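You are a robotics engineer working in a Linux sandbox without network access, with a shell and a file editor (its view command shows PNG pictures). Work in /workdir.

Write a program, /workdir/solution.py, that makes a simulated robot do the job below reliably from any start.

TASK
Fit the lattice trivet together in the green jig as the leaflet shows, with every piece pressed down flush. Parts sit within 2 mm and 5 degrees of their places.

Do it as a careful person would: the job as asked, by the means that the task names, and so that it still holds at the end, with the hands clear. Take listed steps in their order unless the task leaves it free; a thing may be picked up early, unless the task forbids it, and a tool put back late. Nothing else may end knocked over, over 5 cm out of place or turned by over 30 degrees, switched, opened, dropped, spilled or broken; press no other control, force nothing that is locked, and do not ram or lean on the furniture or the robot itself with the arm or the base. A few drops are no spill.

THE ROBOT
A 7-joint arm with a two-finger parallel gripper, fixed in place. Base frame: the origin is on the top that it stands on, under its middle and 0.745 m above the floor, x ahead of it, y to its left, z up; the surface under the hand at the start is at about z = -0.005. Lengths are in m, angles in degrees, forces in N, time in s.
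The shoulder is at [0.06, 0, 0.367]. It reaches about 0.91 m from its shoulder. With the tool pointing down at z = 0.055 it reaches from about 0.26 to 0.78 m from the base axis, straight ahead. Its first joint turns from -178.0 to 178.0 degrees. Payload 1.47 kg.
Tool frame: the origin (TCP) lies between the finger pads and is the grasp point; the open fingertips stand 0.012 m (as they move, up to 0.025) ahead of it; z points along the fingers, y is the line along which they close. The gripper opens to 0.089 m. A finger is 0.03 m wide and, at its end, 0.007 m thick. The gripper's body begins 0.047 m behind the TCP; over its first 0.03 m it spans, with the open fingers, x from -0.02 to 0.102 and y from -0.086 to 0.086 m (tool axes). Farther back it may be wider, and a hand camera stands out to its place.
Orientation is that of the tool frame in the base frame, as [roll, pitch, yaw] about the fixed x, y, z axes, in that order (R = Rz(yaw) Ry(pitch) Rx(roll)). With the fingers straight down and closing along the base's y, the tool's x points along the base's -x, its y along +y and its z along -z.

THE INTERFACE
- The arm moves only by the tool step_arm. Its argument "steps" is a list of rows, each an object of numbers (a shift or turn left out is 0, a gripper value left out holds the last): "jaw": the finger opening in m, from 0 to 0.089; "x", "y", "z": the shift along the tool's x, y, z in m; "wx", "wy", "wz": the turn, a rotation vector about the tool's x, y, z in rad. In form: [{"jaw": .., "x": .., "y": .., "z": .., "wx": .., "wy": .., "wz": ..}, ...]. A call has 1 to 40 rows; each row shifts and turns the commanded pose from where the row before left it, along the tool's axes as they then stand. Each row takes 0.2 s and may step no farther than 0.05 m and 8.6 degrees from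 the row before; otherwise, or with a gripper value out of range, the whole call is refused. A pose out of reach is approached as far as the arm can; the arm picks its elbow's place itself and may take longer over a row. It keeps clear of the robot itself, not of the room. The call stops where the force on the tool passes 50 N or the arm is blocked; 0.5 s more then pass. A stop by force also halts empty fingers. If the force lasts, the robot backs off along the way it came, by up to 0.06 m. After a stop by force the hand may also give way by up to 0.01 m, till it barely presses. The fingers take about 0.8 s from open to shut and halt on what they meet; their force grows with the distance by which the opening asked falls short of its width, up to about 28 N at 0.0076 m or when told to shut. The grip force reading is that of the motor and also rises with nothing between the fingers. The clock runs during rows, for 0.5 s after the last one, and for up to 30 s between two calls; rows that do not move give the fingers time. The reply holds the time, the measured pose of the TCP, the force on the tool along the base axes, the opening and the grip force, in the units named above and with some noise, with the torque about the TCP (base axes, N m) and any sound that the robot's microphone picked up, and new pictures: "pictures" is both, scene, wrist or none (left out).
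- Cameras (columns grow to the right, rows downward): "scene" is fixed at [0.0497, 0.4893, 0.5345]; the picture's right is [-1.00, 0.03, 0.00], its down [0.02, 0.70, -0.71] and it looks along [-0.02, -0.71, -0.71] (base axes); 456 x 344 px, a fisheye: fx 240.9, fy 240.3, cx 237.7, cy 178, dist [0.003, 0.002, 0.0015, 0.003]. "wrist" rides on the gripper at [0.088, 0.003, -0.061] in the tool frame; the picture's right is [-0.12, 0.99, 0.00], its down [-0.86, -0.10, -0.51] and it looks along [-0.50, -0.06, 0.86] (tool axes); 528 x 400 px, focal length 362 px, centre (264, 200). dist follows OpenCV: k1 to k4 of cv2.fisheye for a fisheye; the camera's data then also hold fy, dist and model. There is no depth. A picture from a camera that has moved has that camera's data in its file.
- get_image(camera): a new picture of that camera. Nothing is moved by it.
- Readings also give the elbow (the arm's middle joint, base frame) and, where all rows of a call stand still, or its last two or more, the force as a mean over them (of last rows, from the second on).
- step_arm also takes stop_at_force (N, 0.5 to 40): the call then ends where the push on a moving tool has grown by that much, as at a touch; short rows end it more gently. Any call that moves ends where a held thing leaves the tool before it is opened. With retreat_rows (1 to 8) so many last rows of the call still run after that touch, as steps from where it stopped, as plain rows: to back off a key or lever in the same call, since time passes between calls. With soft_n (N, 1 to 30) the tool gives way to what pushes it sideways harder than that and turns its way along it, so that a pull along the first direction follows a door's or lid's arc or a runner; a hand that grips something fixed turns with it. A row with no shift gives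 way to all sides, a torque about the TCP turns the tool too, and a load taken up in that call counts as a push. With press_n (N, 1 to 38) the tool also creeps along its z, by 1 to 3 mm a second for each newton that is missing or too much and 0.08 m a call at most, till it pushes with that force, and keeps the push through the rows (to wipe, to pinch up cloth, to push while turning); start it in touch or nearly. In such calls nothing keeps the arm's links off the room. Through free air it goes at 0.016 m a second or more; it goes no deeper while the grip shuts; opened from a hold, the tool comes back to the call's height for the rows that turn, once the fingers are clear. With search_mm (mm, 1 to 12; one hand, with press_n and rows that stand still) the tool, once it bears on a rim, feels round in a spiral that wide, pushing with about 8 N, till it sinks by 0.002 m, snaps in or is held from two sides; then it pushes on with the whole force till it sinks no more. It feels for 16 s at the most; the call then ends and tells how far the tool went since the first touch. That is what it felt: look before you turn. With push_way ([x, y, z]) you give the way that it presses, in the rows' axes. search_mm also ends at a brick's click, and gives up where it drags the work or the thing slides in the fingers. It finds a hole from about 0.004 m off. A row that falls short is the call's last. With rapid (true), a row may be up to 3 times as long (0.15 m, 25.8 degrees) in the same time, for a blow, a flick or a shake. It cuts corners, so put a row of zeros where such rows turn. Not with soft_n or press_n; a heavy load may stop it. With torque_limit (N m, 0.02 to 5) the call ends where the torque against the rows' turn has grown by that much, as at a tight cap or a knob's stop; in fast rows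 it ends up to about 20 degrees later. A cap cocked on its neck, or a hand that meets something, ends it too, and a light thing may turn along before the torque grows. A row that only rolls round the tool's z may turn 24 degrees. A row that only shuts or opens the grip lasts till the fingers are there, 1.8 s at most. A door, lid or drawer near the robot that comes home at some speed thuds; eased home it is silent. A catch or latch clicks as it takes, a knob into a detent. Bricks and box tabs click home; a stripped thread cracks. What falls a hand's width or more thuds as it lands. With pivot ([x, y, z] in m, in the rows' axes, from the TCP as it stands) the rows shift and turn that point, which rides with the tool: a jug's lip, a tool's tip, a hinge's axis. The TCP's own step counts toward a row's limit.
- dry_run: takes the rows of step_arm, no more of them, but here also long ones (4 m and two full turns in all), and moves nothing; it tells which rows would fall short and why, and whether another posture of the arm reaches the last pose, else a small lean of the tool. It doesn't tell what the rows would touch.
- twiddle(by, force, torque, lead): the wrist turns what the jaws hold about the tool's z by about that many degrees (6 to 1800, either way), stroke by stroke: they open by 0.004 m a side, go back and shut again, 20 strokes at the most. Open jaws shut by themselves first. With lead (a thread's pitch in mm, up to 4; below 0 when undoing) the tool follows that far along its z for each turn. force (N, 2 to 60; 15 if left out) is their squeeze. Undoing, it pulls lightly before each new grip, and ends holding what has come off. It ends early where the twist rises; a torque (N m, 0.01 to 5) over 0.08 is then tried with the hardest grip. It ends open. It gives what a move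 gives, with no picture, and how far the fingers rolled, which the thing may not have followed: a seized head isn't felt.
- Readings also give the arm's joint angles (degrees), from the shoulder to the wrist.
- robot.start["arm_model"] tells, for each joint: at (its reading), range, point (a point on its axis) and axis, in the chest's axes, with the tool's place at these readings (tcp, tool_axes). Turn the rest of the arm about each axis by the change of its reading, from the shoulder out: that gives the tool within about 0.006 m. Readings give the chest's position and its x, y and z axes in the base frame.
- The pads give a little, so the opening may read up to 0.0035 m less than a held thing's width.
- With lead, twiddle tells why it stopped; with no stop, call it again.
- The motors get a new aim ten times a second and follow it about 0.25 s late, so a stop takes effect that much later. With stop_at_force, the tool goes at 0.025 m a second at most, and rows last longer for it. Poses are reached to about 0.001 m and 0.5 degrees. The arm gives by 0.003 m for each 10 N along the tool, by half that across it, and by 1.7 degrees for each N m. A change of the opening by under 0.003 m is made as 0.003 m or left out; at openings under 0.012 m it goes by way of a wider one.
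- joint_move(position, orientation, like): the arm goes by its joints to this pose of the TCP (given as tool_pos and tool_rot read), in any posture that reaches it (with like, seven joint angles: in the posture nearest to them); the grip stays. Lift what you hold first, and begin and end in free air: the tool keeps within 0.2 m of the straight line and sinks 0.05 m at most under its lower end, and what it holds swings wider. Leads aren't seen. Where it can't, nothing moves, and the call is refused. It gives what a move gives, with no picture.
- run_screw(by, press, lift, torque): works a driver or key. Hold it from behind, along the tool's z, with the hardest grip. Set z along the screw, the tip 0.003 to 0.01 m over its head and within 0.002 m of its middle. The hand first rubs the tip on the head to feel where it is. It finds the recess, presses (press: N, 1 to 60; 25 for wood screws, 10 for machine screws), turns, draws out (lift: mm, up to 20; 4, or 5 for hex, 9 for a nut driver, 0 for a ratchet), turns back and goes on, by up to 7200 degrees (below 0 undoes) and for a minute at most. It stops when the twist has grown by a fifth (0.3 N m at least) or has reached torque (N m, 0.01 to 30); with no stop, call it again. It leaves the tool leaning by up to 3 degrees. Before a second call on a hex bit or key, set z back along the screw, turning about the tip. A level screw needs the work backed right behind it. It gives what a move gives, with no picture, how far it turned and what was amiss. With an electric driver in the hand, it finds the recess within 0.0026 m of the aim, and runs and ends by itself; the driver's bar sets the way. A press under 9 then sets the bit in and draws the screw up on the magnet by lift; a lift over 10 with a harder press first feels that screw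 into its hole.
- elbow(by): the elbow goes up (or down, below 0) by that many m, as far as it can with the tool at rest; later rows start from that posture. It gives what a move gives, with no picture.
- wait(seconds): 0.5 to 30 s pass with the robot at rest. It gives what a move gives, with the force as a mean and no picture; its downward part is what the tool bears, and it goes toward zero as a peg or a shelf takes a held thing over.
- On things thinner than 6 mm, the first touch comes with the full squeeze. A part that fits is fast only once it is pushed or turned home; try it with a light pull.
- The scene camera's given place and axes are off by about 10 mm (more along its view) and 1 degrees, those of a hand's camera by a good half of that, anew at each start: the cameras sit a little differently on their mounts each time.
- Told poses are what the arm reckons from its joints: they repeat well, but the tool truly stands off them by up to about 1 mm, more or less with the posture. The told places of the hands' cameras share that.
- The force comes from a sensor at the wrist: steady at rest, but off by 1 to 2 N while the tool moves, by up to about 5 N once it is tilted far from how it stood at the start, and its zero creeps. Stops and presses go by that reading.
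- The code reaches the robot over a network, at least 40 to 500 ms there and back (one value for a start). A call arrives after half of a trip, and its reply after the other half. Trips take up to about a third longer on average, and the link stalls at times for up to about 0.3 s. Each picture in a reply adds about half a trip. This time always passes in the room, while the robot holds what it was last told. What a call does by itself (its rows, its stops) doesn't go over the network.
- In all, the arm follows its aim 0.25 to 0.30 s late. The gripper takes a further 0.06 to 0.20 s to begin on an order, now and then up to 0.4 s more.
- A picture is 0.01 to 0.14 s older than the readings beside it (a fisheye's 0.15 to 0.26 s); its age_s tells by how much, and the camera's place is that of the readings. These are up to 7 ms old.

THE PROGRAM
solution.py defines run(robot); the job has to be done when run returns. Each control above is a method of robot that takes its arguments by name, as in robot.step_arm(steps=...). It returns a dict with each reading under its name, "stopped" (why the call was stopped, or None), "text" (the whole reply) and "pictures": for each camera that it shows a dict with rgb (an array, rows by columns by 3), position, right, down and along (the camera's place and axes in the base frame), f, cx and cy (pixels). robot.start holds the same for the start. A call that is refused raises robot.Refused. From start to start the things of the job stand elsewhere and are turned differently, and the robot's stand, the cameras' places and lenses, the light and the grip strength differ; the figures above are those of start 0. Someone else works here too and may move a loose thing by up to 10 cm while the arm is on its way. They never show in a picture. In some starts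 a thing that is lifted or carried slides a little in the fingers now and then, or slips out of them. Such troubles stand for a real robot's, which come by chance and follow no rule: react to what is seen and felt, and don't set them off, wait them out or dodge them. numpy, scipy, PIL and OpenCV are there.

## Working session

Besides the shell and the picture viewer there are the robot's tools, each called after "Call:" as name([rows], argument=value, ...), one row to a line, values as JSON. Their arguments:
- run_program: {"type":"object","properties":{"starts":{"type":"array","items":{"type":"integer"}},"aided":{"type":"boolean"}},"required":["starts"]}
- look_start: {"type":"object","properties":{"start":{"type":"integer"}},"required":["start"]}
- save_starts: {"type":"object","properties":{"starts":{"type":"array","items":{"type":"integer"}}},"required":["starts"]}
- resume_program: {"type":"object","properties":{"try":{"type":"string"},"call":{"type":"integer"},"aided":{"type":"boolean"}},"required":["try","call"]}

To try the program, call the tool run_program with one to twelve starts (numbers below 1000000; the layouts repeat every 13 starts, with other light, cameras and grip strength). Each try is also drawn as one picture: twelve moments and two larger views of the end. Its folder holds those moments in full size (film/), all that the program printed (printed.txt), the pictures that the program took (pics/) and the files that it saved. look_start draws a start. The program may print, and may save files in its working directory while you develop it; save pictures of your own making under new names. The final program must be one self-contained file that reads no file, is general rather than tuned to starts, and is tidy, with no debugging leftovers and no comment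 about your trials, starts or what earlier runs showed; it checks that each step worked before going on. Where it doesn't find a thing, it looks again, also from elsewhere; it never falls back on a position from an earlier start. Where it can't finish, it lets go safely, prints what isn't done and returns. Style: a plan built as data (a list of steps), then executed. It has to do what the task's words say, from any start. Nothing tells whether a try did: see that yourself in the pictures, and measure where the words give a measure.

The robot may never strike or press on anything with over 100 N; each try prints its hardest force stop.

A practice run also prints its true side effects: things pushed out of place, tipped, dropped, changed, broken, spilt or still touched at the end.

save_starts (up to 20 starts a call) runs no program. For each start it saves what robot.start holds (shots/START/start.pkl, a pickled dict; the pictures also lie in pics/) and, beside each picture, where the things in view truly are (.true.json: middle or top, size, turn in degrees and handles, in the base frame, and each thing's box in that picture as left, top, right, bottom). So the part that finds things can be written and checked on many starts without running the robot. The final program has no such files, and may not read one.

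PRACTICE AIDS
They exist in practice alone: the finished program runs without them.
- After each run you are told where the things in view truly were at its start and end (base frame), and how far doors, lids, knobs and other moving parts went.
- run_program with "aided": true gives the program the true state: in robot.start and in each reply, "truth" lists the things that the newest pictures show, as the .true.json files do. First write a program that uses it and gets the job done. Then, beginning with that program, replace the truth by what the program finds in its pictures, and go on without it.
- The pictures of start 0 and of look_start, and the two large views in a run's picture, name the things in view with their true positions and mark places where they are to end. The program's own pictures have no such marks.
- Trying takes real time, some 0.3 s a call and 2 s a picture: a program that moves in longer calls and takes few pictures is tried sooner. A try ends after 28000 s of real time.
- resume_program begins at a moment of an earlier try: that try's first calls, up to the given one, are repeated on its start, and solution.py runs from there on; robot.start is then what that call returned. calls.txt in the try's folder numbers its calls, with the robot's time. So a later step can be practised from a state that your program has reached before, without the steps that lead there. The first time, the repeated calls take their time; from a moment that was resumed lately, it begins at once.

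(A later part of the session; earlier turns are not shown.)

```bash
cd /workdir && ls dev && cat dev/p4_job.py
```

```text
base.py
coarse.py
ed.py
f1.py
fs.py
geo.py
harness.py
lay.py
lib.py
mk.sh
mkd.sh
mkx.sh
mont.py
o.sh
old
p1_geometry.py
p2_vision.py
p3_arm.py
p4_job.py
r1.py
show.py
st.py
st2.py
t1.py
t10.py
t2.py
t3.py
t4.py
t5.py
t6.py
t7.py
t8.py
t9.py
tv.py
x1.py
x10.py
x11.py
x12.py
x13.py
x14.py
x15.py
x16.py
x17.py
x18.py
x19.py
x2.py
x20.py
x3.py
x4.py
x5.py
x6.py
x7.py
x8.py
x9.py
# ---------------------------------------------------------------- the plan

@dataclass(eq=False)
class Step:
    """One piece: where its top belongs in the jig at size 1, and where along it to press."""
    name: str
    kind: str
    seat: np.ndarray
    presses: tuple = (PITCH / 2, -PITCH / 2)


def make_plan():
    """The leaflet's order: short strips, long strips across them, then a diamond of diagonals."""
    plan = [Step(f"short strip {n}", "short", frame(k * PITCH, 0, HEIGHT, yaw=90))
            for n, k in enumerate((-1, 0, 1), 1)]
    plan += [Step(f"long strip {n}", "long", frame(0, k * PITCH, HEIGHT))
             for n, k in enumerate((0, -1, 1), 1)]
    plan += [Step(f"diagonal {n}", "diagonal", frame(a * PITCH / 2, b * PITCH / 2, HEIGHT, yaw=-45 * a * b), (0.0,))
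             for n, (a, b) in enumerate(product((1, -1), (-1, 1)), 1)]
    return plan


@dataclass
class Handling:
    grips: tuple    # (place along the piece, most lean in degrees), the best first
    depth: float    # of the fingertips under its top
    rim: float      # how far over its seat it meets the rim of its place
    home: float     # how far over its seat it is surely in
    push: float     # the force that feels it in
    hop: float      # how far it is lifted between two tries


HANDLING = {
    "short": Handling(((0.0, 20), (-PITCH / 2, 36)), 9.5 * MM, 6 * MM, 2.8 * MM, 4.5, 8 * MM),
    "long": Handling(((PITCH / 2, 16), (-PITCH / 2, 26), (-1.46 * PITCH, 36)), 10 * MM, HEIGHT, 6 * MM, 7, 4 * MM),
    "diagonal": Handling(((0.0, 24),), 8 * MM, HEIGHT, 9 * MM, 4.5, 8 * MM),
}
# Shifts along and across a piece, in mm, that are tried in turn while it lands on the rim.
FEELS = [(0, 0)] + sorted(product(np.arange(-2, 3) * 1.2, (-1, 0, 1)), key=lambda s: np.hypot(s[0], 1.8 * s[1]))
# The lean and roll of the tool for three views that together tell heights.
SURVEY = ((36, -22), (36, 22), (0, 0))
# Places along a fallen piece, as shares of its length, and openings in mm that are tried in turn.
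PINCHES = ((0, 28), (0, 40), (-0.25, 28), (0.25, 28), (-0.43, 32), (0.43, 32))
BENCH = 42 * MM     # how far from the plate a fallen piece is laid down
ATTEMPTS = 12


# ---------------------------------------------------------------- the job

class Job:
    def __init__(self, robot):
        self.arm = Arm(robot)
        self.jig, self.size = None, 1.0
        self.done = []
        self.last_seen, self.colour = {}, {}
        self.holder_drawn = False
        self.before = None

    # Finding the jig.

    def find_jig(self):
        arm = self.arm
        ahead = bearing(arm.pose)
        for turn in (0, -40, 40, 80, -80, -120, 120):
            with suppress(Setback):
                arm.rise(0.33)
                place = frame(SHOULDER_AT[0], yaw=ahead + turn) @ frame(x=0.58)
                score, jig, _ = spot_jig(arm.look(place, 0.52, lean=36))
                if score > 0.6 and self.measure_jig(jig):
                    return
        raise Setback("the green jig wasn't found")

    def measure_jig(self, jig):
        """Measures the jig and the camera's mount from several sides; True if the views agree."""
        arm = self.arm
        views = [arm.look(jig, 0.45, lean=20)]
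        score, jig, size = spot_jig(views[0])
        if score < 0.6:
            return False
        error = np.eye(4)
        for distance, swing, lean in ((0.27, -25, 15), (0.26, -80, 0), (0.17, 0, 0), (0.22, 90, 0)):
            jig, size, error, _ = calibrate(views, jig, size, error)
            views.append(arm.look(jig, distance, swing, lean))
        jig, size, error, support = calibrate(views, jig, size, error)
        if support < 0.9:
            return False
        jig = frame(z=self.press_on(outward(jig), 8, 12 * MM)) @ jig
        jig, self.size, arm.mount_error, support = calibrate(views, jig, size, error, 0.02 * MM)
        self.jig = jig if apply(inv(jig), SHOULDER_AT)[1] > 0 else jig @ frame(yaw=180)
        return support > 0.9

    def seat(self, step):
        return outward(self.jig @ scaled(self.size) @ step.seat @ scaled(1 / self.size))

    def box(self, kind, pose):
        """The room that a piece takes, just short of its top."""
        half = np.array([LENGTH[kind] + 2 * MM, THICK + 2 * MM, HEIGHT - 3 * MM]) * self.size / 2
        return pose @ frame(z=-HEIGHT * self.size / 2), half

    # Finding pieces.

    def measure(self, view, kind, pose, spread, reaches=(3, 2, 1), boxes=()):
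        """A piece's pose, refined within `spread` (x, y, z in mm, pitch, yaw), and the fit."""
        def moved(v):
            return pose @ frame(*v[:3] * MM, 0, *v[3:])

        fit = fit_outlines([(view, kind)], lambda v: [inv(view.camera) @ moved(v) @ scaled(self.size)],
                           spread, reaches, boxes)
        return moved(fit.values), fit

    def sightings(self, view, kind, around, half):
        """Rough poses of pieces of a kind that stand in a holder."""
        level = self.jig[2, 3] + (HOLDER_FLOOR + HEIGHT - PLATE_TOP) * self.size
        around = frame(*around[:2, 3], level)
        found = spot_pieces(view, kind, self.size, around, half)
        rivals = spot_pieces(view, "long", self.size, around, half) if kind == "short" else []
        return [outward(pose) for score, pose in found if self.beside_jig(pose)
                and not any(other > score and apart(pose, at) < 30 * MM for other, at in rivals)]

    def beside_jig(self, pose):
        """Whether a place is neither on the jig nor behind it, where the leaflet's drawings are."""
        x, y, _ = apply(inv(self.jig), pose[:3, 3])
        return (abs(x) > PLATE[0] or y > PLATE[1]) and y > -0.2

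    def upright(self, view, kind, *guesses):
        """The exact pose of an upright piece that a view shows near one of the guesses, if there is one."""
        fits = [self.measure(view, kind, guess, (3, 2, 0.3, 0, 2), (5, 3, 2, 1)) for guess in guesses]
        pose, fit = max(fits, key=lambda found: found[1].support + found[1].ends)
        if fit.count < 0.45 * len(OUTLINE[kind][0]) or fit.support < 0.62 or fit.ends < 0.35:
            return None
        spine = apply(pose, np.outer(np.linspace(-0.4, 0.4, 21), [LENGTH[kind], 0, 0]))
        self.colour[kind] = np.log(np.median(view.colours(view.project(spine)[None])[0], 0) + 8)
        return pose

    def standing(self, kind, top):
        """The pose of a piece that stands the right way up at `top` or a little farther along, if one does."""
        view = self.arm.look(top, 0.24)
        piece = self.upright(view, kind, *[outward(top @ frame(along * MM)) for along in range(-42, 43, 6)])
        if piece is None or kind != "long":
            return piece
        _, notches = self.measure(view, "short", piece, (1, 0, 0, 0, 0))
        return piece if notches.ends < 0.2 else None

    def leads(self, kind):
        """Places worth a close look: where the kind was last seen, then what wider views show."""
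        if kind in self.last_seen:
            yield self.last_seen[kind]
        for way in (20, 160, 90, -30, -150):
            place = self.jig @ frame(yaw=way) @ frame(x=0.22)
            yield from self.sightings(self.arm.look(place, 0.45, lean=20), kind, place, 0.36)[:3]

    def pieces_near(self, kind, place, swing=0):
        view = self.arm.look(place, 0.26, swing)
        pieces = [self.upright(view, kind, pose) for pose in self.sightings(view, kind, place, 0.22)]
        return [pose for pose in pieces if pose is not None]

    def find(self, kind):
        """The loose pieces of a kind that stand together, the nearest to the robot first."""
        for place, swing in zip(self.leads(kind), cycle((0, 0, -25, 25))):
            pieces = self.pieces_near(kind, place, swing)
            if pieces:
                self.last_seen[kind] = frame(*np.mean(pieces, 0)[:3, 3])
                return sorted(pieces, key=radius)
        raise Setback("no such piece was found")

    # Handling a piece.

    def grip(self, piece, grips, depth):
        """The tool's pose, in a piece's frame, for the first of the grips that is in reach."""
        for along, most in grips:
            for lean in sorted(range(-most, most + 1, 2), key=abs):
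                tips = FINGER * np.sin(np.radians(abs(lean))) - depth * self.size
                grip = frame(along * self.size, 0, tips, pitch=-lean) @ DOWN @ frame(z=-TIP)
                if in_reach(piece @ grip):
                    return grip
        raise Setback("the piece is out of reach")

    def holding(self, width=THICK):
        return abs(self.arm.width - width * self.size) < 3 * MM and self.arm.squeeze > 5

    def hover(self, kind, piece, grip):
        """A piece's pose as seen from over its grip; from higher up if its ends don't show at first."""
        for height in (50 * MM, 80 * MM, 120 * MM):
            self.arm.travel(frame(z=height) @ piece @ grip)
            seen, fit = self.measure(self.arm.view(), kind, piece, (3, 2, 0.3, 0, 2))
            if fit.support > 0.45 and fit.ends > 0.3:
                return seen
        raise Setback("the piece isn't where it was seen")

    def grasp(self, kind, piece):
        """Shuts the fingers on an upright piece: its pose in the tool's frame."""
        arm = self.arm
        grip = self.grip(piece, HANDLING[kind].grips, HANDLING[kind].depth)
        arm.jaws(28 * MM)
        piece = self.hover(kind, piece, grip)
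        arm.go(frame(z=16 * MM) @ piece @ grip)
        arm.go(piece @ grip, stride=4 * MM, stop_at_force=6)
        arm.jaws(0)
        if not self.holding():
            raise Setback(f"the fingers shut to {arm.width / MM:.1f} mm")
        hold = inv(arm.pose) @ piece
        return frame(hold[0, 3], 0, hold[2, 3], 180, angles(hold)[1], 0)

    def let_go(self):
        """Eases off, opens the fingers a little and lifts them clear."""
        arm = self.arm
        arm.move(arm.pose)
        arm.jaws(max(arm.width + 5.5 * MM, 11 * MM))
        arm.move(frame(z=45 * MM) @ arm.pose, stride=10 * MM)

    def back_off(self):
        """Puts down what the fingers still hold, and lifts them clear."""
        if self.holding() or self.holding(HEIGHT):
            self.arm.move(frame(z=-0.1) @ self.arm.pose, stride=3 * MM, stop_at_force=3)
        self.let_go()

    def draw_holder(self, strips):
        """Draws the long strips' holder a little nearer, by its nearest strip."""
        self.grasp("long", strips[0])
        self.holder_drawn = True
        middle = self.last_seen["long"]
        turn = np.clip(wrap(bearing(middle) - heading(strips[0])) / 4, -16, 16)
        self.last_seen["long"] = frame(*self.jig[:3, 1] * 32 * MM) @ middle
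        self.arm.move(self.last_seen["long"] @ frame(yaw=turn) @ inv(middle) @ self.arm.pose,
                      stride=3 * MM, stop_at_force=10)
        self.let_go()

    def take_new(self, kind):
        """Grasps the next piece in its holder, having noted how things look before it moves."""
        pieces = self.find(kind)
        easy = frame(-PITCH / 2, pitch=-16) @ DOWN @ frame(z=-TIP)
        if kind == "long" and not self.holder_drawn and not in_reach(pieces[-1] @ easy):
            self.draw_holder(pieces)
            pieces = self.find(kind)
        bench = self.bench(0, 0)
        area = frame(*(0.45 * pieces[0] + 0.35 * self.jig + 0.2 * bench)[:2, 3], bench[2, 3])
        views = self.survey(area)
        hold = self.grasp(kind, pieces[0])
        self.before = area, views, pieces[0]
        return hold

    def sight_seat(self, view, step, held):
        """The seat as the jig and the strips in it show it from just above."""
        seat = self.seat(step)
        things = [("jig", self.jig)] + [(s.kind, self.seat(s)) for s in self.done]
        boxes = [self.box(kind, pose) for kind, pose in things[1:] + [(step.kind, held)]]

        def moved(v):
            return seat @ frame(*v[:3] * MM, yaw=v[3])

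        def poses(v):
            return [inv(view.camera) @ moved(v) @ inv(seat) @ pose @ scaled(self.size) for _, pose in things]

        fit = fit_outlines([(view, kind) for kind, _ in things], poses, (1, 1, 0.5, 0.3), (1.9, 1), boxes)
        return moved(fit.values)

    def insert(self, step, hold):
        """Carries the held piece over its seat and feels it in."""
        arm, how = self.arm, HANDLING[step.kind]
        over = frame(z=28 * MM) @ self.seat(step) @ inv(hold)
        arm.go(frame(z=12 * MM) @ arm.pose, stride=4 * MM)
        arm.travel(over, stride=25 * MM)
        view = arm.view()
        if not self.holding():
            raise Setback("the piece slipped out of the fingers")
        held, _ = self.measure(view, "held " + step.kind, view.tool @ hold, (0, 0.3, 0, 0, 0.2), (2, 1))
        hold, seat = inv(view.tool) @ held, self.sight_seat(view, step, held)
        arm.go(frame(z=how.rim * self.size + 5 * MM) @ seat @ inv(hold), stride=8 * MM)

        def feel(along, across, home):
            goal = seat @ frame(along * MM, across * MM) @ inv(hold)
            arm.go(frame(z=arm.pose[2, 3] - goal[2, 3] - 1.2 * MM) @ goal)
            return arm.lower(goal, how.push, home)

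        slid = 0.0
        for tries, shift in enumerate(FEELS):
            if feel(*shift, how.home + slid) < how.home + slid:
                return
            arm.go(frame(z=how.hop + MM) @ arm.pose, stride=4 * MM)
            if step.kind != "diagonal" and not tries:
                # A touch on the rim tells how far the strip has slid down in the fingers.
                arm.go(frame(z=how.rim * self.size + 10 * MM) @ seat @ inv(hold), stride=4 * MM)
                slid = max(0.0, feel(7, 10, np.inf) - how.rim * self.size)
                arm.go(frame(z=5 * MM) @ arm.pose)
        self.set_down(hold, self.bench(BENCH, HEIGHT))
        raise Setback("the piece didn't go into its place")

    def press_on(self, spot, force, room=7 * MM):
        """Presses a spot with the shut fingertips: how far over the spot they come to rest."""
        arm = self.arm
        goal = spot @ frame(z=TIP) @ DOWN
        if arm.width > 2 * MM:
            arm.jaws(0)
        arm.travel(frame(z=room) @ goal)
        arm.press(force)
        height = arm.pose[2, 3] - goal[2, 3]
        arm.move(frame(z=room + force * GIVE) @ arm.pose)
        return height

    def press_home(self, step):
        """Presses a piece down, with the fingertips across it, and makes sure by touch that it is flush."""
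        for along in step.presses:
            spot = outward(self.seat(step) @ frame(x=along * self.size, yaw=90))
            height = self.press_on(spot, 20)
            if height > MM:
                height = self.press_on(spot, 36)
            if not -2.5 * MM < height < 1.5 * MM:
                raise Setback(f"its top is {height / MM:+.1f} mm off flush")

    def seated(self, view, step):
        boxes = [self.box(s.kind, self.seat(s)) for s in self.done if s is not step]
        seat = self.seat(step)
        piece, fit = self.measure(view, step.kind, seat, (2, 1, 0.5, 0.5, 1), (2, 1), boxes)
        return fit.support > (0.45 if step.kind == "diagonal" else 0.72) and apart(piece, seat) < 2.5 * MM

    # Getting back a piece that has fallen.

    def bench(self, gap, height):
        """A place over the bare table, before the side of the jig's plate that faces the robot."""
        return self.jig @ frame(0, (PLATE[1] + gap) * self.size, (height - PLATE_TOP) * self.size)

    def survey(self, area):
        return [self.arm.look(area, 0.5, 0, lean, roll) for lean, roll in SURVEY]

    def find_stray(self, kind):
        """Where the piece lies that was last taken, unless it is back in its holder."""
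        area, views, slot = self.before
        if any(apart(piece, slot) < 25 * MM for piece in self.pieces_near(kind, slot)):
            return None
        return spot_stray(list(zip(views, self.survey(area))), self.colour[kind], LENGTH[kind] * self.size, area)

    def reach_down(self, piece, along, opening):
        """Sinks the fingertips past the axis of a piece, or onto what is in the way: the height left."""
        arm = self.arm
        spot = frame(*apply(piece, [along, 0, 0]), yaw=heading(piece))
        goal = spot @ self.grip(spot, ((0.0, 36),), 0)
        arm.rise(self.jig[2, 3] + 40 * MM + TIP)
        arm.jaws(opening)
        arm.travel(frame(z=self.jig[2, 3] + 40 * MM - spot[2, 3]) @ goal)
        arm.move(frame(z=MM) @ goal, stride=2.5 * MM, stop_at_force=4)
        left = arm.lower(goal, 2)
        arm.move(frame(z=0.5 * MM) @ arm.pose)
        return left

    def pinch(self, piece, along=0.0, opening=28 * MM):
        """Lifts a piece, on whatever face it lies: its middle in the tool's frame, if it came along."""
        arm = self.arm
        if self.reach_down(piece, along, opening) < 5 * MM:
            arm.jaws(0)
        grip = arm.pose
        arm.move(frame(z=20 * MM) @ grip, stride=4 * MM, stop_at_force=8)
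        if self.holding() or self.holding(HEIGHT):
            return inv(grip) @ piece
        if 2 * MM < arm.width < opening - 3 * MM:
            arm.move(grip, stride=4 * MM, stop_at_force=4)
            self.let_go()
        return None

    def draw_clear(self, piece):
        """Draws a piece, under the shut fingertips, away from what an open finger lands on."""
        arm = self.arm
        self.reach_down(piece, 0.0, 28 * MM)
        free = arm.torque
        arm.lower(frame(z=-2 * MM) @ arm.pose, 5)
        away = -np.sign((arm.torque - free) @ piece[:3, 0]) * piece[:3, 1]
        arm.go(frame(z=20 * MM) @ arm.pose)
        self.reach_down(piece, 0.0, 0)
        arm.lower(frame(z=-2 * MM) @ arm.pose, 2)
        arm.move(frame(*away * 36 * MM) @ arm.aim, stride=3 * MM, stop_at_force=8)

    def bring_down(self, hold, place):
        """Carries the held piece over a place and sinks it till it touches the table."""
        arm = self.arm
        if hold is None:
            raise Setback("the fingers didn't get hold of the piece")
        goal = place @ inv(hold)
        level = max(arm.pose[2, 3], goal[2, 3] + 44 * MM)
        arm.go(frame(z=level - arm.pose[2, 3]) @ arm.pose, stride=8 * MM)
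        arm.travel(frame(z=10 * MM) @ goal, stride=20 * MM)
        arm.lower(frame(z=-2 * MM) @ goal, 2)

    def set_down(self, hold, place):
        self.bring_down(hold, place)
        self.let_go()

    def grip_deeper(self, hold):
        """Stands a diagonal on the table, and steadies it with the fingers while they take a new grip."""
        arm = self.arm
        self.bring_down(hold, self.bench(BENCH, HEIGHT / 2))
        arm.jaws(11 * MM)
        arm.move(frame(z=-3 * MM) @ arm.pose)
        arm.jaws(0)
        return inv(arm.pose) @ self.bench(BENCH, HEIGHT / 2)

    def lay_flat(self):
        """Tips a piece that stands before the plate onto its face."""
        self.reach_down(self.bench(BENCH - 16 * MM, HEIGHT), 0.0, 0)
        self.arm.move(frame(*self.jig[:3, 1] * 20 * MM) @ self.arm.pose, stride=2 * MM, stop_at_force=5)

    def turn_notches(self, kind):
        """Lays a flat strip so that its lower edge is toward the plate; a half turn takes two grips."""
        flat = self.bench(BENCH, THICK / 2)
        side = notched_side(self.arm.look(flat, 0.24, lean=20), kind, self.size, self.bench(BENCH, THICK))
        if side is None:
            raise Setback("the piece isn't seen where it was laid")
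        if (side > 0) != (kind == "short"):
            turned = self.bench(72 * MM, THICK / 2) @ frame(yaw=30)
            self.set_down(self.pinch(flat), turned @ frame(yaw=180))
            self.set_down(self.pinch(turned), flat)

    def roll_up(self):
        """Pushes a flat strip against the plate's side and rolls it up on edge with the fingertips."""
        arm = self.arm
        tips = self.bench(BENCH + 26 * MM, 0) @ frame(z=TIP) @ DOWN
        arm.jaws(0)
        arm.travel(frame(z=30 * MM) @ tips)
        arm.go(frame(z=4 * MM) @ tips, stride=6 * MM)
        tips = frame(z=arm.lower(tips, 2) + 1.5 * MM) @ tips
        arm.go(frame(z=3 * MM) @ tips)
        arm.go(tips)
        arm.roll_over((HEIGHT - THICK / 2) * self.size)

    def lean_up(self):
        """Takes a flat diagonal by its ends, turns it nearly upright and leans it on the plate's side."""
        arm = self.arm
        length = LENGTH["diagonal"]
        self.reach_down(self.bench(BENCH - 6 * MM, 0) @ frame(yaw=-90), 0.0, length * self.size + 18 * MM)
        # The fingers lengthen as they shut, and they hold the low ends only with their tips on the table.
        for lift, room in ((3 * MM, 10 * MM), (3 * MM, 3 * MM), (0.3 * MM, -3 * MM)):
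            arm.lower(frame(z=-8 * MM) @ arm.pose, 2)
            arm.move(frame(z=lift) @ arm.pose)
            arm.jaws(length * self.size + room)
        hold = inv(arm.pose) @ self.bench(BENCH, THICK / 2) if self.holding(length) else None
        self.set_down(hold, self.bench(THICK, HEIGHT / 2) @ frame(roll=-68))

    def stand_up(self, kind):
        """Puts the piece that lies flat before the plate on edge, and lifts it by its faces."""
        if kind != "diagonal":
            self.turn_notches(kind)
        for put_on_edge in [self.lean_up] if kind == "diagonal" else [self.roll_up] * 3:
            put_on_edge()
            hold = self.pinch(self.bench(THICK / 2, 13 * MM), opening=18 * MM)
            if self.holding():
                return hold @ frame(z=-4 * MM)
        raise Setback("the piece couldn't be stood on edge")

    def take_stray(self, kind, stray):
        """Brings a fallen piece to the bare table, stands it up there and grasps it anew."""
        for share, opening in PINCHES:
            hold = self.pinch(stray, share * LENGTH[kind], opening * MM)
            if hold is not None:
                break
        else:
            self.draw_clear(stray)
            raise Setback("the fingers found no hold where the piece lay")
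        if self.holding(HEIGHT):
            self.set_down(hold, self.bench(BENCH, THICK / 2))
            hold = self.stand_up(kind)
            if kind == "diagonal":
                hold = self.grip_deeper(hold)
        self.set_down(hold, self.bench(BENCH, HEIGHT / 2))
        piece = self.standing(kind, self.bench(BENCH, HEIGHT))
        if piece is None:
            self.lay_flat()
            raise Setback("the piece isn't seen standing the right way up")
        return self.grasp(kind, piece)

    # A whole step.

    def fit_piece(self, step):
        stray = self.find_stray(step.kind) if self.before else None
        self.insert(step, self.take_new(step.kind) if stray is None else self.take_stray(step.kind, stray))
        self.let_go()
        if not self.seated(self.arm.view(), step):
            raise Setback("it isn't seen in its place")

    def carry_out(self, step):
        self.before = None
        for _ in range(ATTEMPTS):
            try:
                if not (self.before and self.seated(self.arm.look(self.seat(step), 0.2, lean=20), step)):
                    self.fit_piece(step)
                self.press_home(step)
            except Setback as setback:
                print(f"{step.name}: {setback}")
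                self.back_off()
            else:
                self.done.append(step)
                return
        raise Setback(f"{step.name} couldn't be fitted")

    def inspect(self):
        """Looks at the whole trivet; pieces that seem amiss are pressed and looked at once more."""
        view = self.arm.look(self.jig, 0.26)
        for step in [step for step in self.done if not self.seated(view, step)]:
            self.done.remove(step)
            self.press_home(step)
            if not self.seated(self.arm.look(self.seat(step), 0.2, lean=20), step):
                raise Setback(f"{step.name} isn't seen in its place")
            self.done.append(step)


def run(robot):
    plan = make_plan()
    job = Job(robot)
    try:
        job.find_jig()
        for step in plan:
            job.carry_out(step)
        job.inspect()
        print("The trivet is fitted together and pressed flush.")
    except (Setback, robot.Refused) as setback:
        job.back_off()
        print(f"Stopped: {setback}. Not done: {', '.join(s.name for s in plan if s not in job.done)}.")
```

```bash
cd /workdir && cat dev/p1_geometry.py dev/p3_arm.py; cat dev/mk.sh dev/mkd.sh dev/fs.py dev/ed.py
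```

```text
"""Fits the lattice trivet together in the green jig.

The plan lists the ten pieces in the leaflet's order. The jig is measured with the hand camera
and by touch. Each piece is then found in its holder, carried over its seat, felt in, looked at
and pressed flush. A piece that falls is looked for, stood up beside the jig and taken anew.
"""

from contextlib import suppress
from dataclasses import dataclass
from itertools import cycle, product

import cv2
import numpy as np
from numpy.linalg import inv, norm
from scipy.ndimage import gaussian_filter1d
from scipy.optimize import least_squares
from scipy.spatial.transform import Rotation

MM = 0.001

# The kit at size 1; its true size is measured on the jig.
PITCH = 52 * MM                          # between neighbouring strips
THICK, HEIGHT = 6 * MM, 18 * MM          # section of every piece
LENGTH = {"short": 140 * MM, "long": 176 * MM, "diagonal": 64.6 * MM}
SLOT = 3.4 * MM                          # half the width of a slot in the jig
NOTCH = 4.2 * MM                         # half the mouth of a notch
BEVEL = 0.8 * MM                         # round the top of a diagonal
INNER = (88.4 * MM, 70.4 * MM)           # half sizes of the jig's pale frame ...
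OUTER = (98.4 * MM, 80.4 * MM)
PLATE = (114 * MM, 96 * MM)              # ... and of its green plate
PLATE_TOP = 12 * MM                      # over the table
SHOULDER = 4.5 * MM                      # foot of the blocks' chamfer, over the plate
HOLDER_FLOOR = 10 * MM                   # floor of a holder's slot, over the table

# The robot.
SHOULDER_AT = np.array([0.06, 0.0, 0.367])
WRIST = (76 * MM, 247 * MM)              # the wrist centre, beside and behind the TCP ...
SPAN = (0.24, 0.64)                      # ... and how near to and far from the shoulder it may be
GIVE = 0.55 * MM                         # how far the tool lags its aim for each newton
TIP = 24.5 * MM                          # nearly shut fingertips, ahead of the TCP
FINGER = 15 * MM                         # half the width of a finger
WIDE_OPEN = 88 * MM
DOWN = np.diag([1.0, -1.0, -1.0, 1.0])   # fingers down, hand camera toward +x


# ---------------------------------------------------------------- geometry

def frame(x=0.0, y=0.0, z=0.0, roll=0.0, pitch=0.0, yaw=0.0):
    """A 4 x 4 pose from a place and angles in degrees."""
    pose = np.eye(4)
    pose[:3, :3] = Rotation.from_euler("xyz", [roll, pitch, yaw], degrees=True).as_matrix()
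    pose[:3, 3] = x, y, z
    return pose


def angles(pose):
    return Rotation.from_matrix(pose[:3, :3]).as_euler("xyz", degrees=True)


def apply(pose, points):
    return np.asarray(points) @ pose[:3, :3].T + pose[:3, 3]


def scaled(size):
    return np.diag([size, size, size, 1.0])


def wrap(angle, period=360.0):
    return (angle + period / 2) % period - period / 2


def heading(pose):
    return np.degrees(np.arctan2(pose[1, 0], pose[0, 0]))


def bearing(pose):
    """The direction from the arm's first axis to a pose."""
    x, y, _ = pose[:3, 3] - SHOULDER_AT
    return np.degrees(np.arctan2(y, x))


def radius(pose):
    return norm((pose[:3, 3] - SHOULDER_AT)[:2])


def apart(a, b):
    return norm(a[:2, 3] - b[:2, 3])


def outward(pose):
    """The pose, or its half turn, whose x points away from the robot."""
    return pose if abs(wrap(heading(pose) - bearing(pose))) <= 90 else pose @ frame(yaw=180)


def in_reach(tool):
    x, y, z = apply(inv(tool), SHOULDER_AT)
    return SPAN[0] < np.hypot(np.hypot(x, y) - WRIST[0], z + WRIST[1]) < SPAN[1]


def hidden(eye, points, boxes):
    """Which points one of the boxes, each (pose, half sizes), hides from the eye."""
    result = np.zeros(len(points), bool)
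    for pose, half in boxes:
        start = apply(inv(pose), eye)
        ray = apply(inv(pose), points) - start + 1e-12
        a, b = (-np.array(half) - start) / ray, (np.array(half) - start) / ray
        enter, leave = np.minimum(a, b).max(1), np.maximum(a, b).min(1)
        result |= (enter < leave) & (enter < 1) & (leave > 0)
    return result


# ---------------------------------------------------------------- the arm

class Setback(Exception):
    """A step didn't work; the message tells what was seen or felt."""


class Arm:
    """Moves the tool between poses of the base frame and keeps the newest readings."""

    def __init__(self, robot):
        self.robot = robot
        self.read(robot.start)
        self.mount = inv(self.pose) @ told_pose(robot.start["pictures"]["wrist"])
        self.mount_error = np.eye(4)

    def read(self, reply, aim=None):
        """Takes in a reply; `aim` is the commanded pose where a push keeps the tool off it."""
        self.pose = frame(*reply["tool_pos"], *reply["tool_rot"])
        self.aim = self.pose if aim is None or reply["stopped"] else aim
        self.force = np.array(reply["ft_force"], float)
        self.torque = np.array(reply["torque"], float)
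        self.width, self.squeeze = reply["width"], reply["grip_force"]
        self.stopped = reply["stopped"]

    def view(self):
        """A picture, taken once the tool stands still."""
        for _ in range(8):
            before = self.pose
            self.read(self.robot.step_arm(steps=[{}]))
            if norm(apply(self.pose - before, 0.2 * np.eye(3)), axis=1).max() < 0.8 * MM:
                break
        picture = self.robot.get_image(camera="wrist")["pictures"]["wrist"]
        return View(picture, self.width, self.mount, self.mount_error)

    def jaws(self, opening):
        self.read(self.robot.step_arm(steps=[{"jaw": float(min(opening, WIDE_OPEN))}]), self.aim)

    def rows(self, goals, stride):
        """Rows for step_arm that lead through the goals on straight lines."""
        rows, pose = [], self.aim
        for goal in goals:
            way = goal[:3, 3] - pose[:3, 3]
            turn = Rotation.from_matrix(pose[:3, :3].T @ goal[:3, :3]).as_rotvec()
            count = int(max(norm(way) / stride, norm(turn) / min(0.14, 6 * stride))) + 1
            for done in range(count):
                axes = pose[:3, :3] @ Rotation.from_rotvec(turn * done / count).as_matrix()
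                numbers = np.r_[axes.T @ way, turn] / count
                rows.append(dict(zip(("x", "y", "z", "wx", "wy", "wz"), numbers.tolist())))
            pose = goal
        return rows

    def move(self, *goals, stride=40 * MM, **options):
        """Goes through the goals and comes to rest; True unless the arm was stopped."""
        rows = self.rows(goals, stride) + [{}] * 3
        for first in range(0, len(rows), 40):
            self.read(self.robot.step_arm(steps=rows[first:first + 40], **options))
            if self.stopped:
                return False
        return True

    def go(self, *goals, **options):
        """A move that has to arrive."""
        if not self.move(*goals, **options):
            raise Setback(f"the arm stopped: {self.stopped}")
        if norm((self.pose - goals[-1])[:3, 3]) > 8 * MM:
            raise Setback("the arm fell short of its goal")

    def travel(self, goal, **options):
        """Goes up, across and down to the goal, keeping the camera off the robot's side."""
        low, high = sorted((self.pose[2, 3], goal[2, 3]))
        level = min(high, low + 50 * MM)
        way = [frame(z=max(0.0, level - pose[2, 3])) @ pose for pose in (self.pose, goal)]
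        swing = [wrap(heading(pose) - bearing(pose)) for pose in way]
        if abs(swing[0] - swing[1]) > 100:
            middle = frame(*(way[0] + way[1])[:3, 3] / 2)
            way.insert(1, middle @ frame(yaw=bearing(middle) + np.mean(swing)) @ DOWN)
        self.go(*way, goal, **options)

    def rise(self, level):
        self.move(frame(z=max(0.0, level - self.pose[2, 3])) @ self.pose)

    def swing_to(self, goal):
        """Goes by the joints to a pose in free air, with the elbow up; True if it got there."""
        way = bearing(goal @ frame(z=-WRIST[1]))
        posture = np.array([way, 20, 0, 110, 0, 50, wrap(way - heading(goal))])
        try:
            self.read(self.robot.joint_move(position=goal[:3, 3].tolist(), orientation=angles(goal).tolist(),
                                            like=posture.tolist()))
        except self.robot.Refused:
            return False
        return not self.stopped

    def look(self, target, distance, swing=0, lean=10, roll=0):
        """A view of the target from a distance; the tool leans otherwise where it has to."""
        self.rise(0.12)
        if self.width < WIDE_OPEN - 3 * MM:
            self.jaws(WIDE_OPEN)
        for more in sorted(range(-40, 60, 5), key=abs):
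            tool = frame(yaw=bearing(target) + swing, roll=roll) @ frame(pitch=-lean - more) @ DOWN
            camera = tool @ self.mount @ self.mount_error
            tool[:3, 3] = target[:3, 3] - apply(camera, [0, -0.1 * distance, distance])
            if in_reach(tool) and self.swing_to(tool):
                return self.view()
        raise Setback("the camera couldn't be brought where it was needed")

    def press(self, force):
        """Creeps along the fingers till they push with `force`, giving way sideways."""
        for stage in np.linspace(min(force, 7), force, int(force / 12) + 1):
            self.read(self.robot.step_arm(steps=[{}] * 6, press_n=float(stage), soft_n=2))

    def nudge(self, aim):
        """A small step of the aim while the tool pushes on something."""
        self.read(self.robot.step_arm(steps=self.rows([aim], 5 * MM)), aim)

    def roll_over(self, length):
        """Pushes a thing along the tool's y to a stop, then in an arc about its far edge till it stands."""
        free = self.force
        self.read(self.robot.step_arm(steps=[{}] * 24, press_n=6.5, push_way=[0, 1, 0]))
        pivot = apply(self.pose, [0, length, 0])
        for _ in range(30):
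            spoke = self.pose[:3, 3] - pivot
            spoke /= norm(spoke)
            push, onward = self.force - free, np.cross(self.pose[:3, 0], spoke)
            if onward[2] < 0.15 or push @ onward < -4:
                break
            excess = push @ spoke - (7 if spoke[2] < 0.8 else 3)
            self.nudge(frame(*(1.3 * onward + np.clip(0.3 * excess, -1, 1) * spoke) * MM) @ self.aim)
        self.move(frame(z=30 * MM) @ self.aim, stride=3 * MM)

    def lower(self, goal, force, home=np.inf):
        """Sinks toward the goal and past it till it pushes with `force`: the height then left.

        The aim gives way to sideways forces. Higher than `home` it taps a few times more,
        so that a chamfer can lead it in."""
        free, give, taps = self.force, np.zeros(3), 0
        height = self.aim[2, 3] - goal[2, 3]
        while True:
            push, left = self.force - free, self.pose[2, 3] - goal[2, 3]
            taps += push[2] > force
            if left < -4 * MM or taps > 3 or push[2] > force and left < home:
                return left
            if push[2] > 1.5 or taps:
                give += np.clip(0.2 * push, -1, 1) * MM
            height += 1.5 * MM if push[2] > force else -1.5 * MM
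            aim = frame(give[0], give[1], height) @ goal
            self.nudge(aim)
            if self.stopped or self.pose[2, 3] - aim[2, 3] > 30 * MM:
                raise Setback(f"the arm didn't sink: {self.stopped}")


cd /workdir; cat dev/p1_geometry.py dev/p2_vision.py dev/p3_arm.py dev/p4_job.py $@ > solution.py; python3 -c "import ast;ast.parse(open('solution.py').read())"
cd /workdir; sed "s/^#CONF/SEED=0;LAST=10;DROPS=();$1/" dev/harness.py > /tmp/h.py; sh dev/mk.sh /tmp/h.py
import sys,glob,re
for pat in sys.argv[1:]:
  for f in sorted(glob.glob(f'/workdir/runs/{pat}*/out.txt')):
    o=[];sup=[];pr=[]
    for l in open(f):
        w=l.split()
        if l.startswith('====='): o.append('|'+w[1][0]+w[-3]+':')
        if l.startswith('  lower feel'): o.append('%.0f'%float(w[4]))
        if l.startswith('  press '): pr.append(float(w[2]))
    E=[l for l in open(f) if l.startswith('END') and 'TRUE' in l]
    err=[max(abs(float(x)) for x in re.search(r'\[(.*)\]',l)[1].split()) for l in E]
    print(f.split('start')[1][:-8],' '.join(o).replace(': ',':').replace('-0','0'),'press %.1f..%.1f'%(min(pr[1:] or [0]),max(pr[1:] or [0])),'end %.1f'%max(err or [99]))
def sub(f,*pairs):
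    f='/workdir/dev/'+f;s=open(f).read()
    for a,b in zip(pairs[::2],pairs[1::2]):
        assert s.count(a)==1,(f,s.count(a),a)
        s=s.replace(a,b)
    open(f,'w').write(s)
```

```bash
cd /workdir && cat dev/x20.py; cat dev/harness.py; python3 dev/fs.py 059 062 058 057 056 055 054 | cut -c1-250; ls runs | tail -40
```

```text
def run(robot):
    np.set_printoptions(suppress=True,precision=1,linewidth=200)
    robot.start['pictures']=robot.get_image(camera='wrist')['pictures']
    job=Job(robot);arm=job.arm;job.jig=np.array(JIG);job.size=SIZE;arm.mount_error=np.array(ERR)
    B=job.bench(0,0);self=job;length=LENGTH["diagonal"]
    def get():
        T=[t for t in robot.get_image(camera='wrist')['truth'] if t['name']=="pale diagonal"]
        return min(T,key=lambda t:norm(t['centre']-job.bench(BENCH,0)[:3,3]))
    def st(n):
        t=get();print(' ',n,apply(inv(B),t['centre'])*1e3,t.get('tilt'),'in tool',(apply(inv(arm.pose),t['centre'])*1e3)[::2],'w %.1f %.0f'%(arm.width*1e3,arm.squeeze))
    print(length*SIZE)
    T=[];n0=arm.nudge
    def nudge(a): n0(a);T.append(((inv(B)@arm.pose@frame(z=TIP))[2,3]*1e3,norm(arm.force-free)))
    ok=False
    for HOW,H0 in TRIALS:
      for k in range(0 if ok else 3):
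        arm.look(B,0.3);t=get();p=outward(frame(*t['centre'],yaw=t['yaw']))
        hold=self.pinch(p)
        if hold is None: self.draw_clear(p);self.let_go();continue
        flat=self.holding(HEIGHT);self.set_down(hold,self.bench(BENCH,THICK/2 if flat else HEIGHT/2))
        if flat: break
        self.lay_flat();self.let_go()
      print(HOW,H0,end='');ok=False
      try:
        if HOW=="roll":
            tips = self.bench(BENCH + 26 * MM, 0) @ frame(z=TIP) @ DOWN
            arm.jaws(0)
            arm.travel(frame(z=30 * MM) @ tips)
            arm.go(frame(z=4 * MM) @ tips, stride=6 * MM)
            tips = frame(z=arm.lower(tips, 2) + H0 * MM) @ tips
            arm.go(frame(z=3 * MM) @ tips)
            arm.go(tips);free=arm.force;T.clear();arm.nudge=nudge
            arm.roll_over((HEIGHT - THICK / 2) * self.size);arm.nudge=n0
            print(' z %.1f'%T[0][0],'n',len(T),'lost',[round(z) for z,f in T if f<0.9][:1],end='')
        else:
            self.reach_down(self.bench(BENCH - 6 * MM, 0) @ frame(yaw=-90), 0.0, length * self.size + 18 * MM)
            for lift, room in ((3 * MM, 10 * MM), (3 * MM, 3 * MM), (0.3 * MM, -2 * MM)):
                arm.lower(frame(z=-8 * MM) @ arm.pose, 2)
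                arm.move(frame(z=lift) @ arm.pose)
                arm.jaws(length * self.size + room)
            hold = inv(arm.pose) @ self.bench(BENCH, THICK / 2) if self.holding(length) else None
            self.bring_down(hold, self.bench(9*MM, HEIGHT / 2) @ frame(roll=-69))
            arm.move(frame(*self.jig[:3, 1] * -H0 * MM) @ arm.pose, stride=MM)
            self.let_go()
        t=get();print('',apply(inv(B),t['centre'])*1e3,t.get('tilt'),end='')
        hold = self.pinch(self.bench(THICK / 2, 13 * MM), opening=18 * MM)
        if self.holding():
            self.set_down(self.grip_deeper(hold @ frame(z=-4 * MM)), self.bench(BENCH, HEIGHT / 2));print(' OK',get().get('tilt'),end='');self.lay_flat();self.let_go();ok=HOW=="roll" and H0!=1.51
      except Setback as e: print('  ',str(e)[:70],end='');self.back_off()
      print()


# ======== development harness ========
import sys,pickle,time,traceback
_run=run
#CONF
NM={'short':'short trivet strip','long':'long trivet strip','diagonal':'pale diagonal'}
class Spy:
    def __init__(s,r): s.r=r;s.start=r.start;s.Refused=r.Refused;s.last=r.start;s.truth=r.start.get('truth');s.n=0;s.clock=0;s.drop=None
    def __getattr__(s,n):
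        def f(**k):
            cut=False
            if n=='step_arm' and s.drop is not None and sys._getframe(3).f_code.co_name=='travel' and sys._getframe(4).f_code.co_name=='insert':
                st=[dict(x) for x in k['steps']];i=int(s.drop*(len(st)-1));st[i]['jaw']=0.02;k['steps']=st[:i+3];print('   INJECT',s.drop,'call',s.n);s.drop=None;cut=True
            r=getattr(s.r,n)(**k);s.n+=1
            if cut: r['stopped']='injected drop'
            if 'clock' in r: s.clock=r['clock'];s.last=r
            if r.get('truth') is not None and n=='get_image': s.truth=r['truth']
            for l in r['text'].split('\n'):
                if any(w in l for w in ('sound','heard','click','thud','short','stopped')) and 'as was asked' not in l: print('   !!',s.n,l[:110])
            return r
        return f
def run(robot):
    real=sys.stdout;sys.stdout=open('out.txt','w',buffering=1);np.set_printoptions(suppress=True,precision=2,linewidth=200)
    spy=Spy(robot);LOG=[];J=[]
    def hook(cls,name,after):
        g=getattr(cls,name,None)
        if g is None: return
        def f(self,*a,**k):
            r=g(self,*a,**k);after(self,r,*a,**k);return r
        setattr(cls,name,f)
    def tr(kind,pose):
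        L=[t for t in spy.truth or [] if t['name']==NM[kind.split()[-1]]]
        if not L: return ''
        t=min(L,key=lambda t:norm(t['centre']-pose[:3,3]))
        return 'TRUE %s yaw %.0f tilt %s'%((apply(inv(pose),t['centre'])*1e3+[0,0,9*J[0].size]).round(1),wrap(t['yaw']-heading(pose),180),t.get('tilt'))
    def onview(arm,v):
        v.n=len(LOG);d=dict(v.__dict__);d['rgb']=d['rgb'].astype(np.uint8);LOG.append((d,spy.truth,spy.n))
        print(' view',v.n,'call',spy.n,'t',spy.clock,spy.last['joint angles'])
    hook(Arm,'view',onview)
    hook(Job,'__init__',lambda s,r,*a:J.append(s))
    hook(Job,'measure',lambda s,r,v,kind,*a,**k:print('  measure',sys._getframe(2).f_code.co_name,kind,r[1].values,'sup %.2f ends %.2f n %d'%(r[1].support,r[1].ends,r[1].count),tr(kind,r[0])))
    hook(Job,'sight_seat',lambda s,r,v,step,*a:print('  seat',(inv(s.seat(step))@r)[:3,3]*1e3,'%.2f'%heading(inv(s.seat(step))@r)))
    hook(Job,'grasp',lambda s,r,*a,**k:print('  hold',r[:3,3]*1e3,angles(r),'w',s.arm.width,spy.last['grip_force'],'call',spy.n))
    hook(Job,'measure_jig',lambda s,r,*a:print('  jig',r,None if s.jig is None else (s.jig[:3,3]*1e3,heading(s.jig)),s.size,s.arm.mount_error[:3,3]*1e3,angles(s.arm.mount_error)))
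    hook(Arm,'lower',lambda s,r,goal,f,*a,**k:print('  lower',sys._getframe(2).f_code.co_name,f,'left %.1f'%(r*1e3),'off',frame(yaw=heading(goal))[:2,:2].T@(s.pose-goal)[:2,3]*1e3,'F',frame(yaw=heading(goal))[:3,:3].T@s.force,'T',frame(yaw=heading(goal))[:3,:3].T@spy.last['torque'],'call',spy.n))
    hook(Arm,'press',lambda s,r,f:print('  pressF',f,s.force))
    hook(Job,'pinch',lambda s,r,*a,**k:print('  pinch',r is not None and (r[:3,3]*1e3,angles(r)),'w',s.arm.width,'call',spy.n))
    hook(Job,'stand_up',lambda s,r,k:print('  tipped call',spy.n))
    hook(Job,'draw_clear',lambda s,r,p:print('  drawn call',spy.n))
    EXTRA=[]
    def onstray(s,r,kind):
        EXTRA.append(dict(kind=kind,area=s.before[0],before=[v.n for v in s.before[1]],after=list(range(len(LOG)-len(SURVEY),len(LOG))),colour=s.colour[kind],done=len(s.done)))
        print('  stray',None if r is None else ((inv(s.jig)@r)[:3,3]*1e3,angles(inv(s.jig)@r),tr(kind,r@frame(z=9*MM*s.size))))
    hook(Job,'find_stray',onstray)
    hook(Job,'press_on',lambda s,r,spot,f,*a:print('  press',f,'%.1f'%(r*1e3),'call',spy.n))
    global calibrate,spot_jig,notched_side
    n0=notched_side
    def notched_side(*a):
        r=n0(*a);print('  side',r);return r
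    c0,s0=calibrate,spot_jig
    def calibrate(*a):
        r=c0(*a);print('  cal',r[0][:3,3]*1e3,'%.4f sup %.2f'%(r[1],r[3]),r[2][:3,3]*1e3);return r
    def spot_jig(*a):
        r=s0(*a);print('  spot %.2f'%r[0],r[1][:3,3]*1e3);return r
    g=Job.carry_out
    rng=np.random.default_rng(int(robot.start['pictures']['wrist']['rgb'].sum())+SEED)
    def co(s,step):
        k=len(s.done)
        if k>=LAST: return
        print('=====',step.name,'call',spy.n);u=rng.random();spy.drop=u if k in DROPS else None;return g(s,step)
    Job.carry_out=co
    try: _run(spy)
    except Exception: traceback.print_exc(file=sys.stdout)
    j=J[0]
    if j.jig is not None:
        for s in make_plan(): print('END',s.name,tr(s.kind,j.seat(s)))
    print('cpu',time.process_time())
    pickle.dump(dict(log=LOG,extra=EXTRA,jig=j.jig,size=j.size,error=j.arm.mount_error),open('log.pkl','wb'))
    sys.stdout=real
    print(''.join(l for l in open('out.txt') if l[0] not in ' =Ec' and 'injected' not in l))
200 |s1:0 |s2:0 |s3:0 |l1:0 |l2:0 |l3:0 press -0.3..-0.0 end 226.4
201 |s1:0 |s2:3 |s3:0 |l1:0 |l2:0 |l3:1 press -0.1..0.2 end 165.5
202 |s1:0 |s2:-1 |s3:0 |l1:-1 |l2:0 |l3:0 press -0.3..0.1 end 256.0
203 |s1:-1 |s2:-1 |s3:0 |l1:0 |l2:0 |l3:0 press -0.4..-0.2 end 293.1
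204 |s1:-1 |s2:0 |s3:-1 |l1:0 |l2:0 |l3:0 press -0.2..0.1 end 285.1
205 |s1:0 |s2:-1 |s3:0 |l1:0 |l2:0 |l3:1 press -0.2..0.1 end 238.3
5 |s1:0 |s2:0 |s3:0 |l1:-1 |l2:0 |l3: press -0.6..-0.3 end 229.2
206 |s1:-1 |s2:-1 |s3:-1 |l1:0 |l2:0 |l3:0 |d1:|d2:0 |d3:0 |d4: press -2.1..-0.0 end 5.6
207 |s1:-1 |s2:0 |s3:-1 |l1:0 |l2:0 |l3:0 |d1:0 |d2: press -0.5..0.0 end 74.7
208 |s1:-1 |s2:0 |s3:0 |l1:0 |l2:0 |l3:1 |d1:0 |d2:0 |d3:0 |d4: press -0.1..0.1 end 1.4
209 |s1:0 |s2:0 |s3:0 |l1:0 |l2:0 |l3:0 |d1:1 |d2:0 |d3:0 |d4:1 press -0.6..5.0 end 0.9
210 |s1:0 |s2:-1 |s3:-1 |l1:0 |l2:0 |l3:0 |d1:0 |d2:0 |d3:0 |d4:0 press -0.3..0.1 end 0.7
211 |s1:0 |s2:1 |s3:0 |l1:3 |l2:0 |l3:9 18 9 9 1 |d1:0 |d2:0 |d3:0 |d4:0 press -6.0..7.8 end 1.0
10 |s1:1 |s2:0 |s3:2 |l1:0 |l2:0 |l3:1 |d1:1 |d2:0 |d3:0 |d4:2 press -0.3..-0.0 end 1.7
121 |s1:2 |s2:-1 |s3:0 |l1:-1 |l2:0 |l3:0 |d1:1 |d2:17 17 16 16 16 16 16 16 16 16 16 16 16 15 15 15 0 |d3: press -6.8..7.3 end 35.3
3 |s1:0 |s2:0 |s3:-1 |l1:0 |l2:0 |l3:9 18 0 |d1:1 |d2:0 |d3:0 |d4:18 1 press -0.1..0.2 end 1.3
5 |s1:0 |s2:-1 |s3:0 |l1:8 17 8 8 8 8 8 8 8 8 8 8 8 8 8 8 8 8 17 8 8 8 8 8 8 8 8 8 8 7 7 7 7 7 9 17 9 9 9 9 9 9 9 9 9 9 9 9 9 9 9 8 16 8 8 8 8 8 8 8 8 8 8 8 8 8 8 8 press -0.4..0.0 end 229.3
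8 |s1:0 |s2:0 |s3:-1 |l1:0 |l2:0 |l3:0 |d1:1 |d2:0 |d3:17 16 -1 |d4:1 press -0.6..-0.0 end 1.2
056_start5
057_start5
058_start5
059_start200
059_start201
059_start202
059_start203
059_start204
059_start205
059_start5
060_start1300
060_start1301
060_start1302
060_start1303
060_start1304
060_start1305
060_start1306
060_start1307
060_start1308
060_start1309
060_start1310
060_start1311
061_start1301
061_start1306
061_start1311
061_start1312
061_start2601
061_start2604
061_start2606
061_start2611
061_start2612
062_start206
062_start207
062_start208
062_start209
062_start210
062_start211
063_start207
064_start207
065_start207
```

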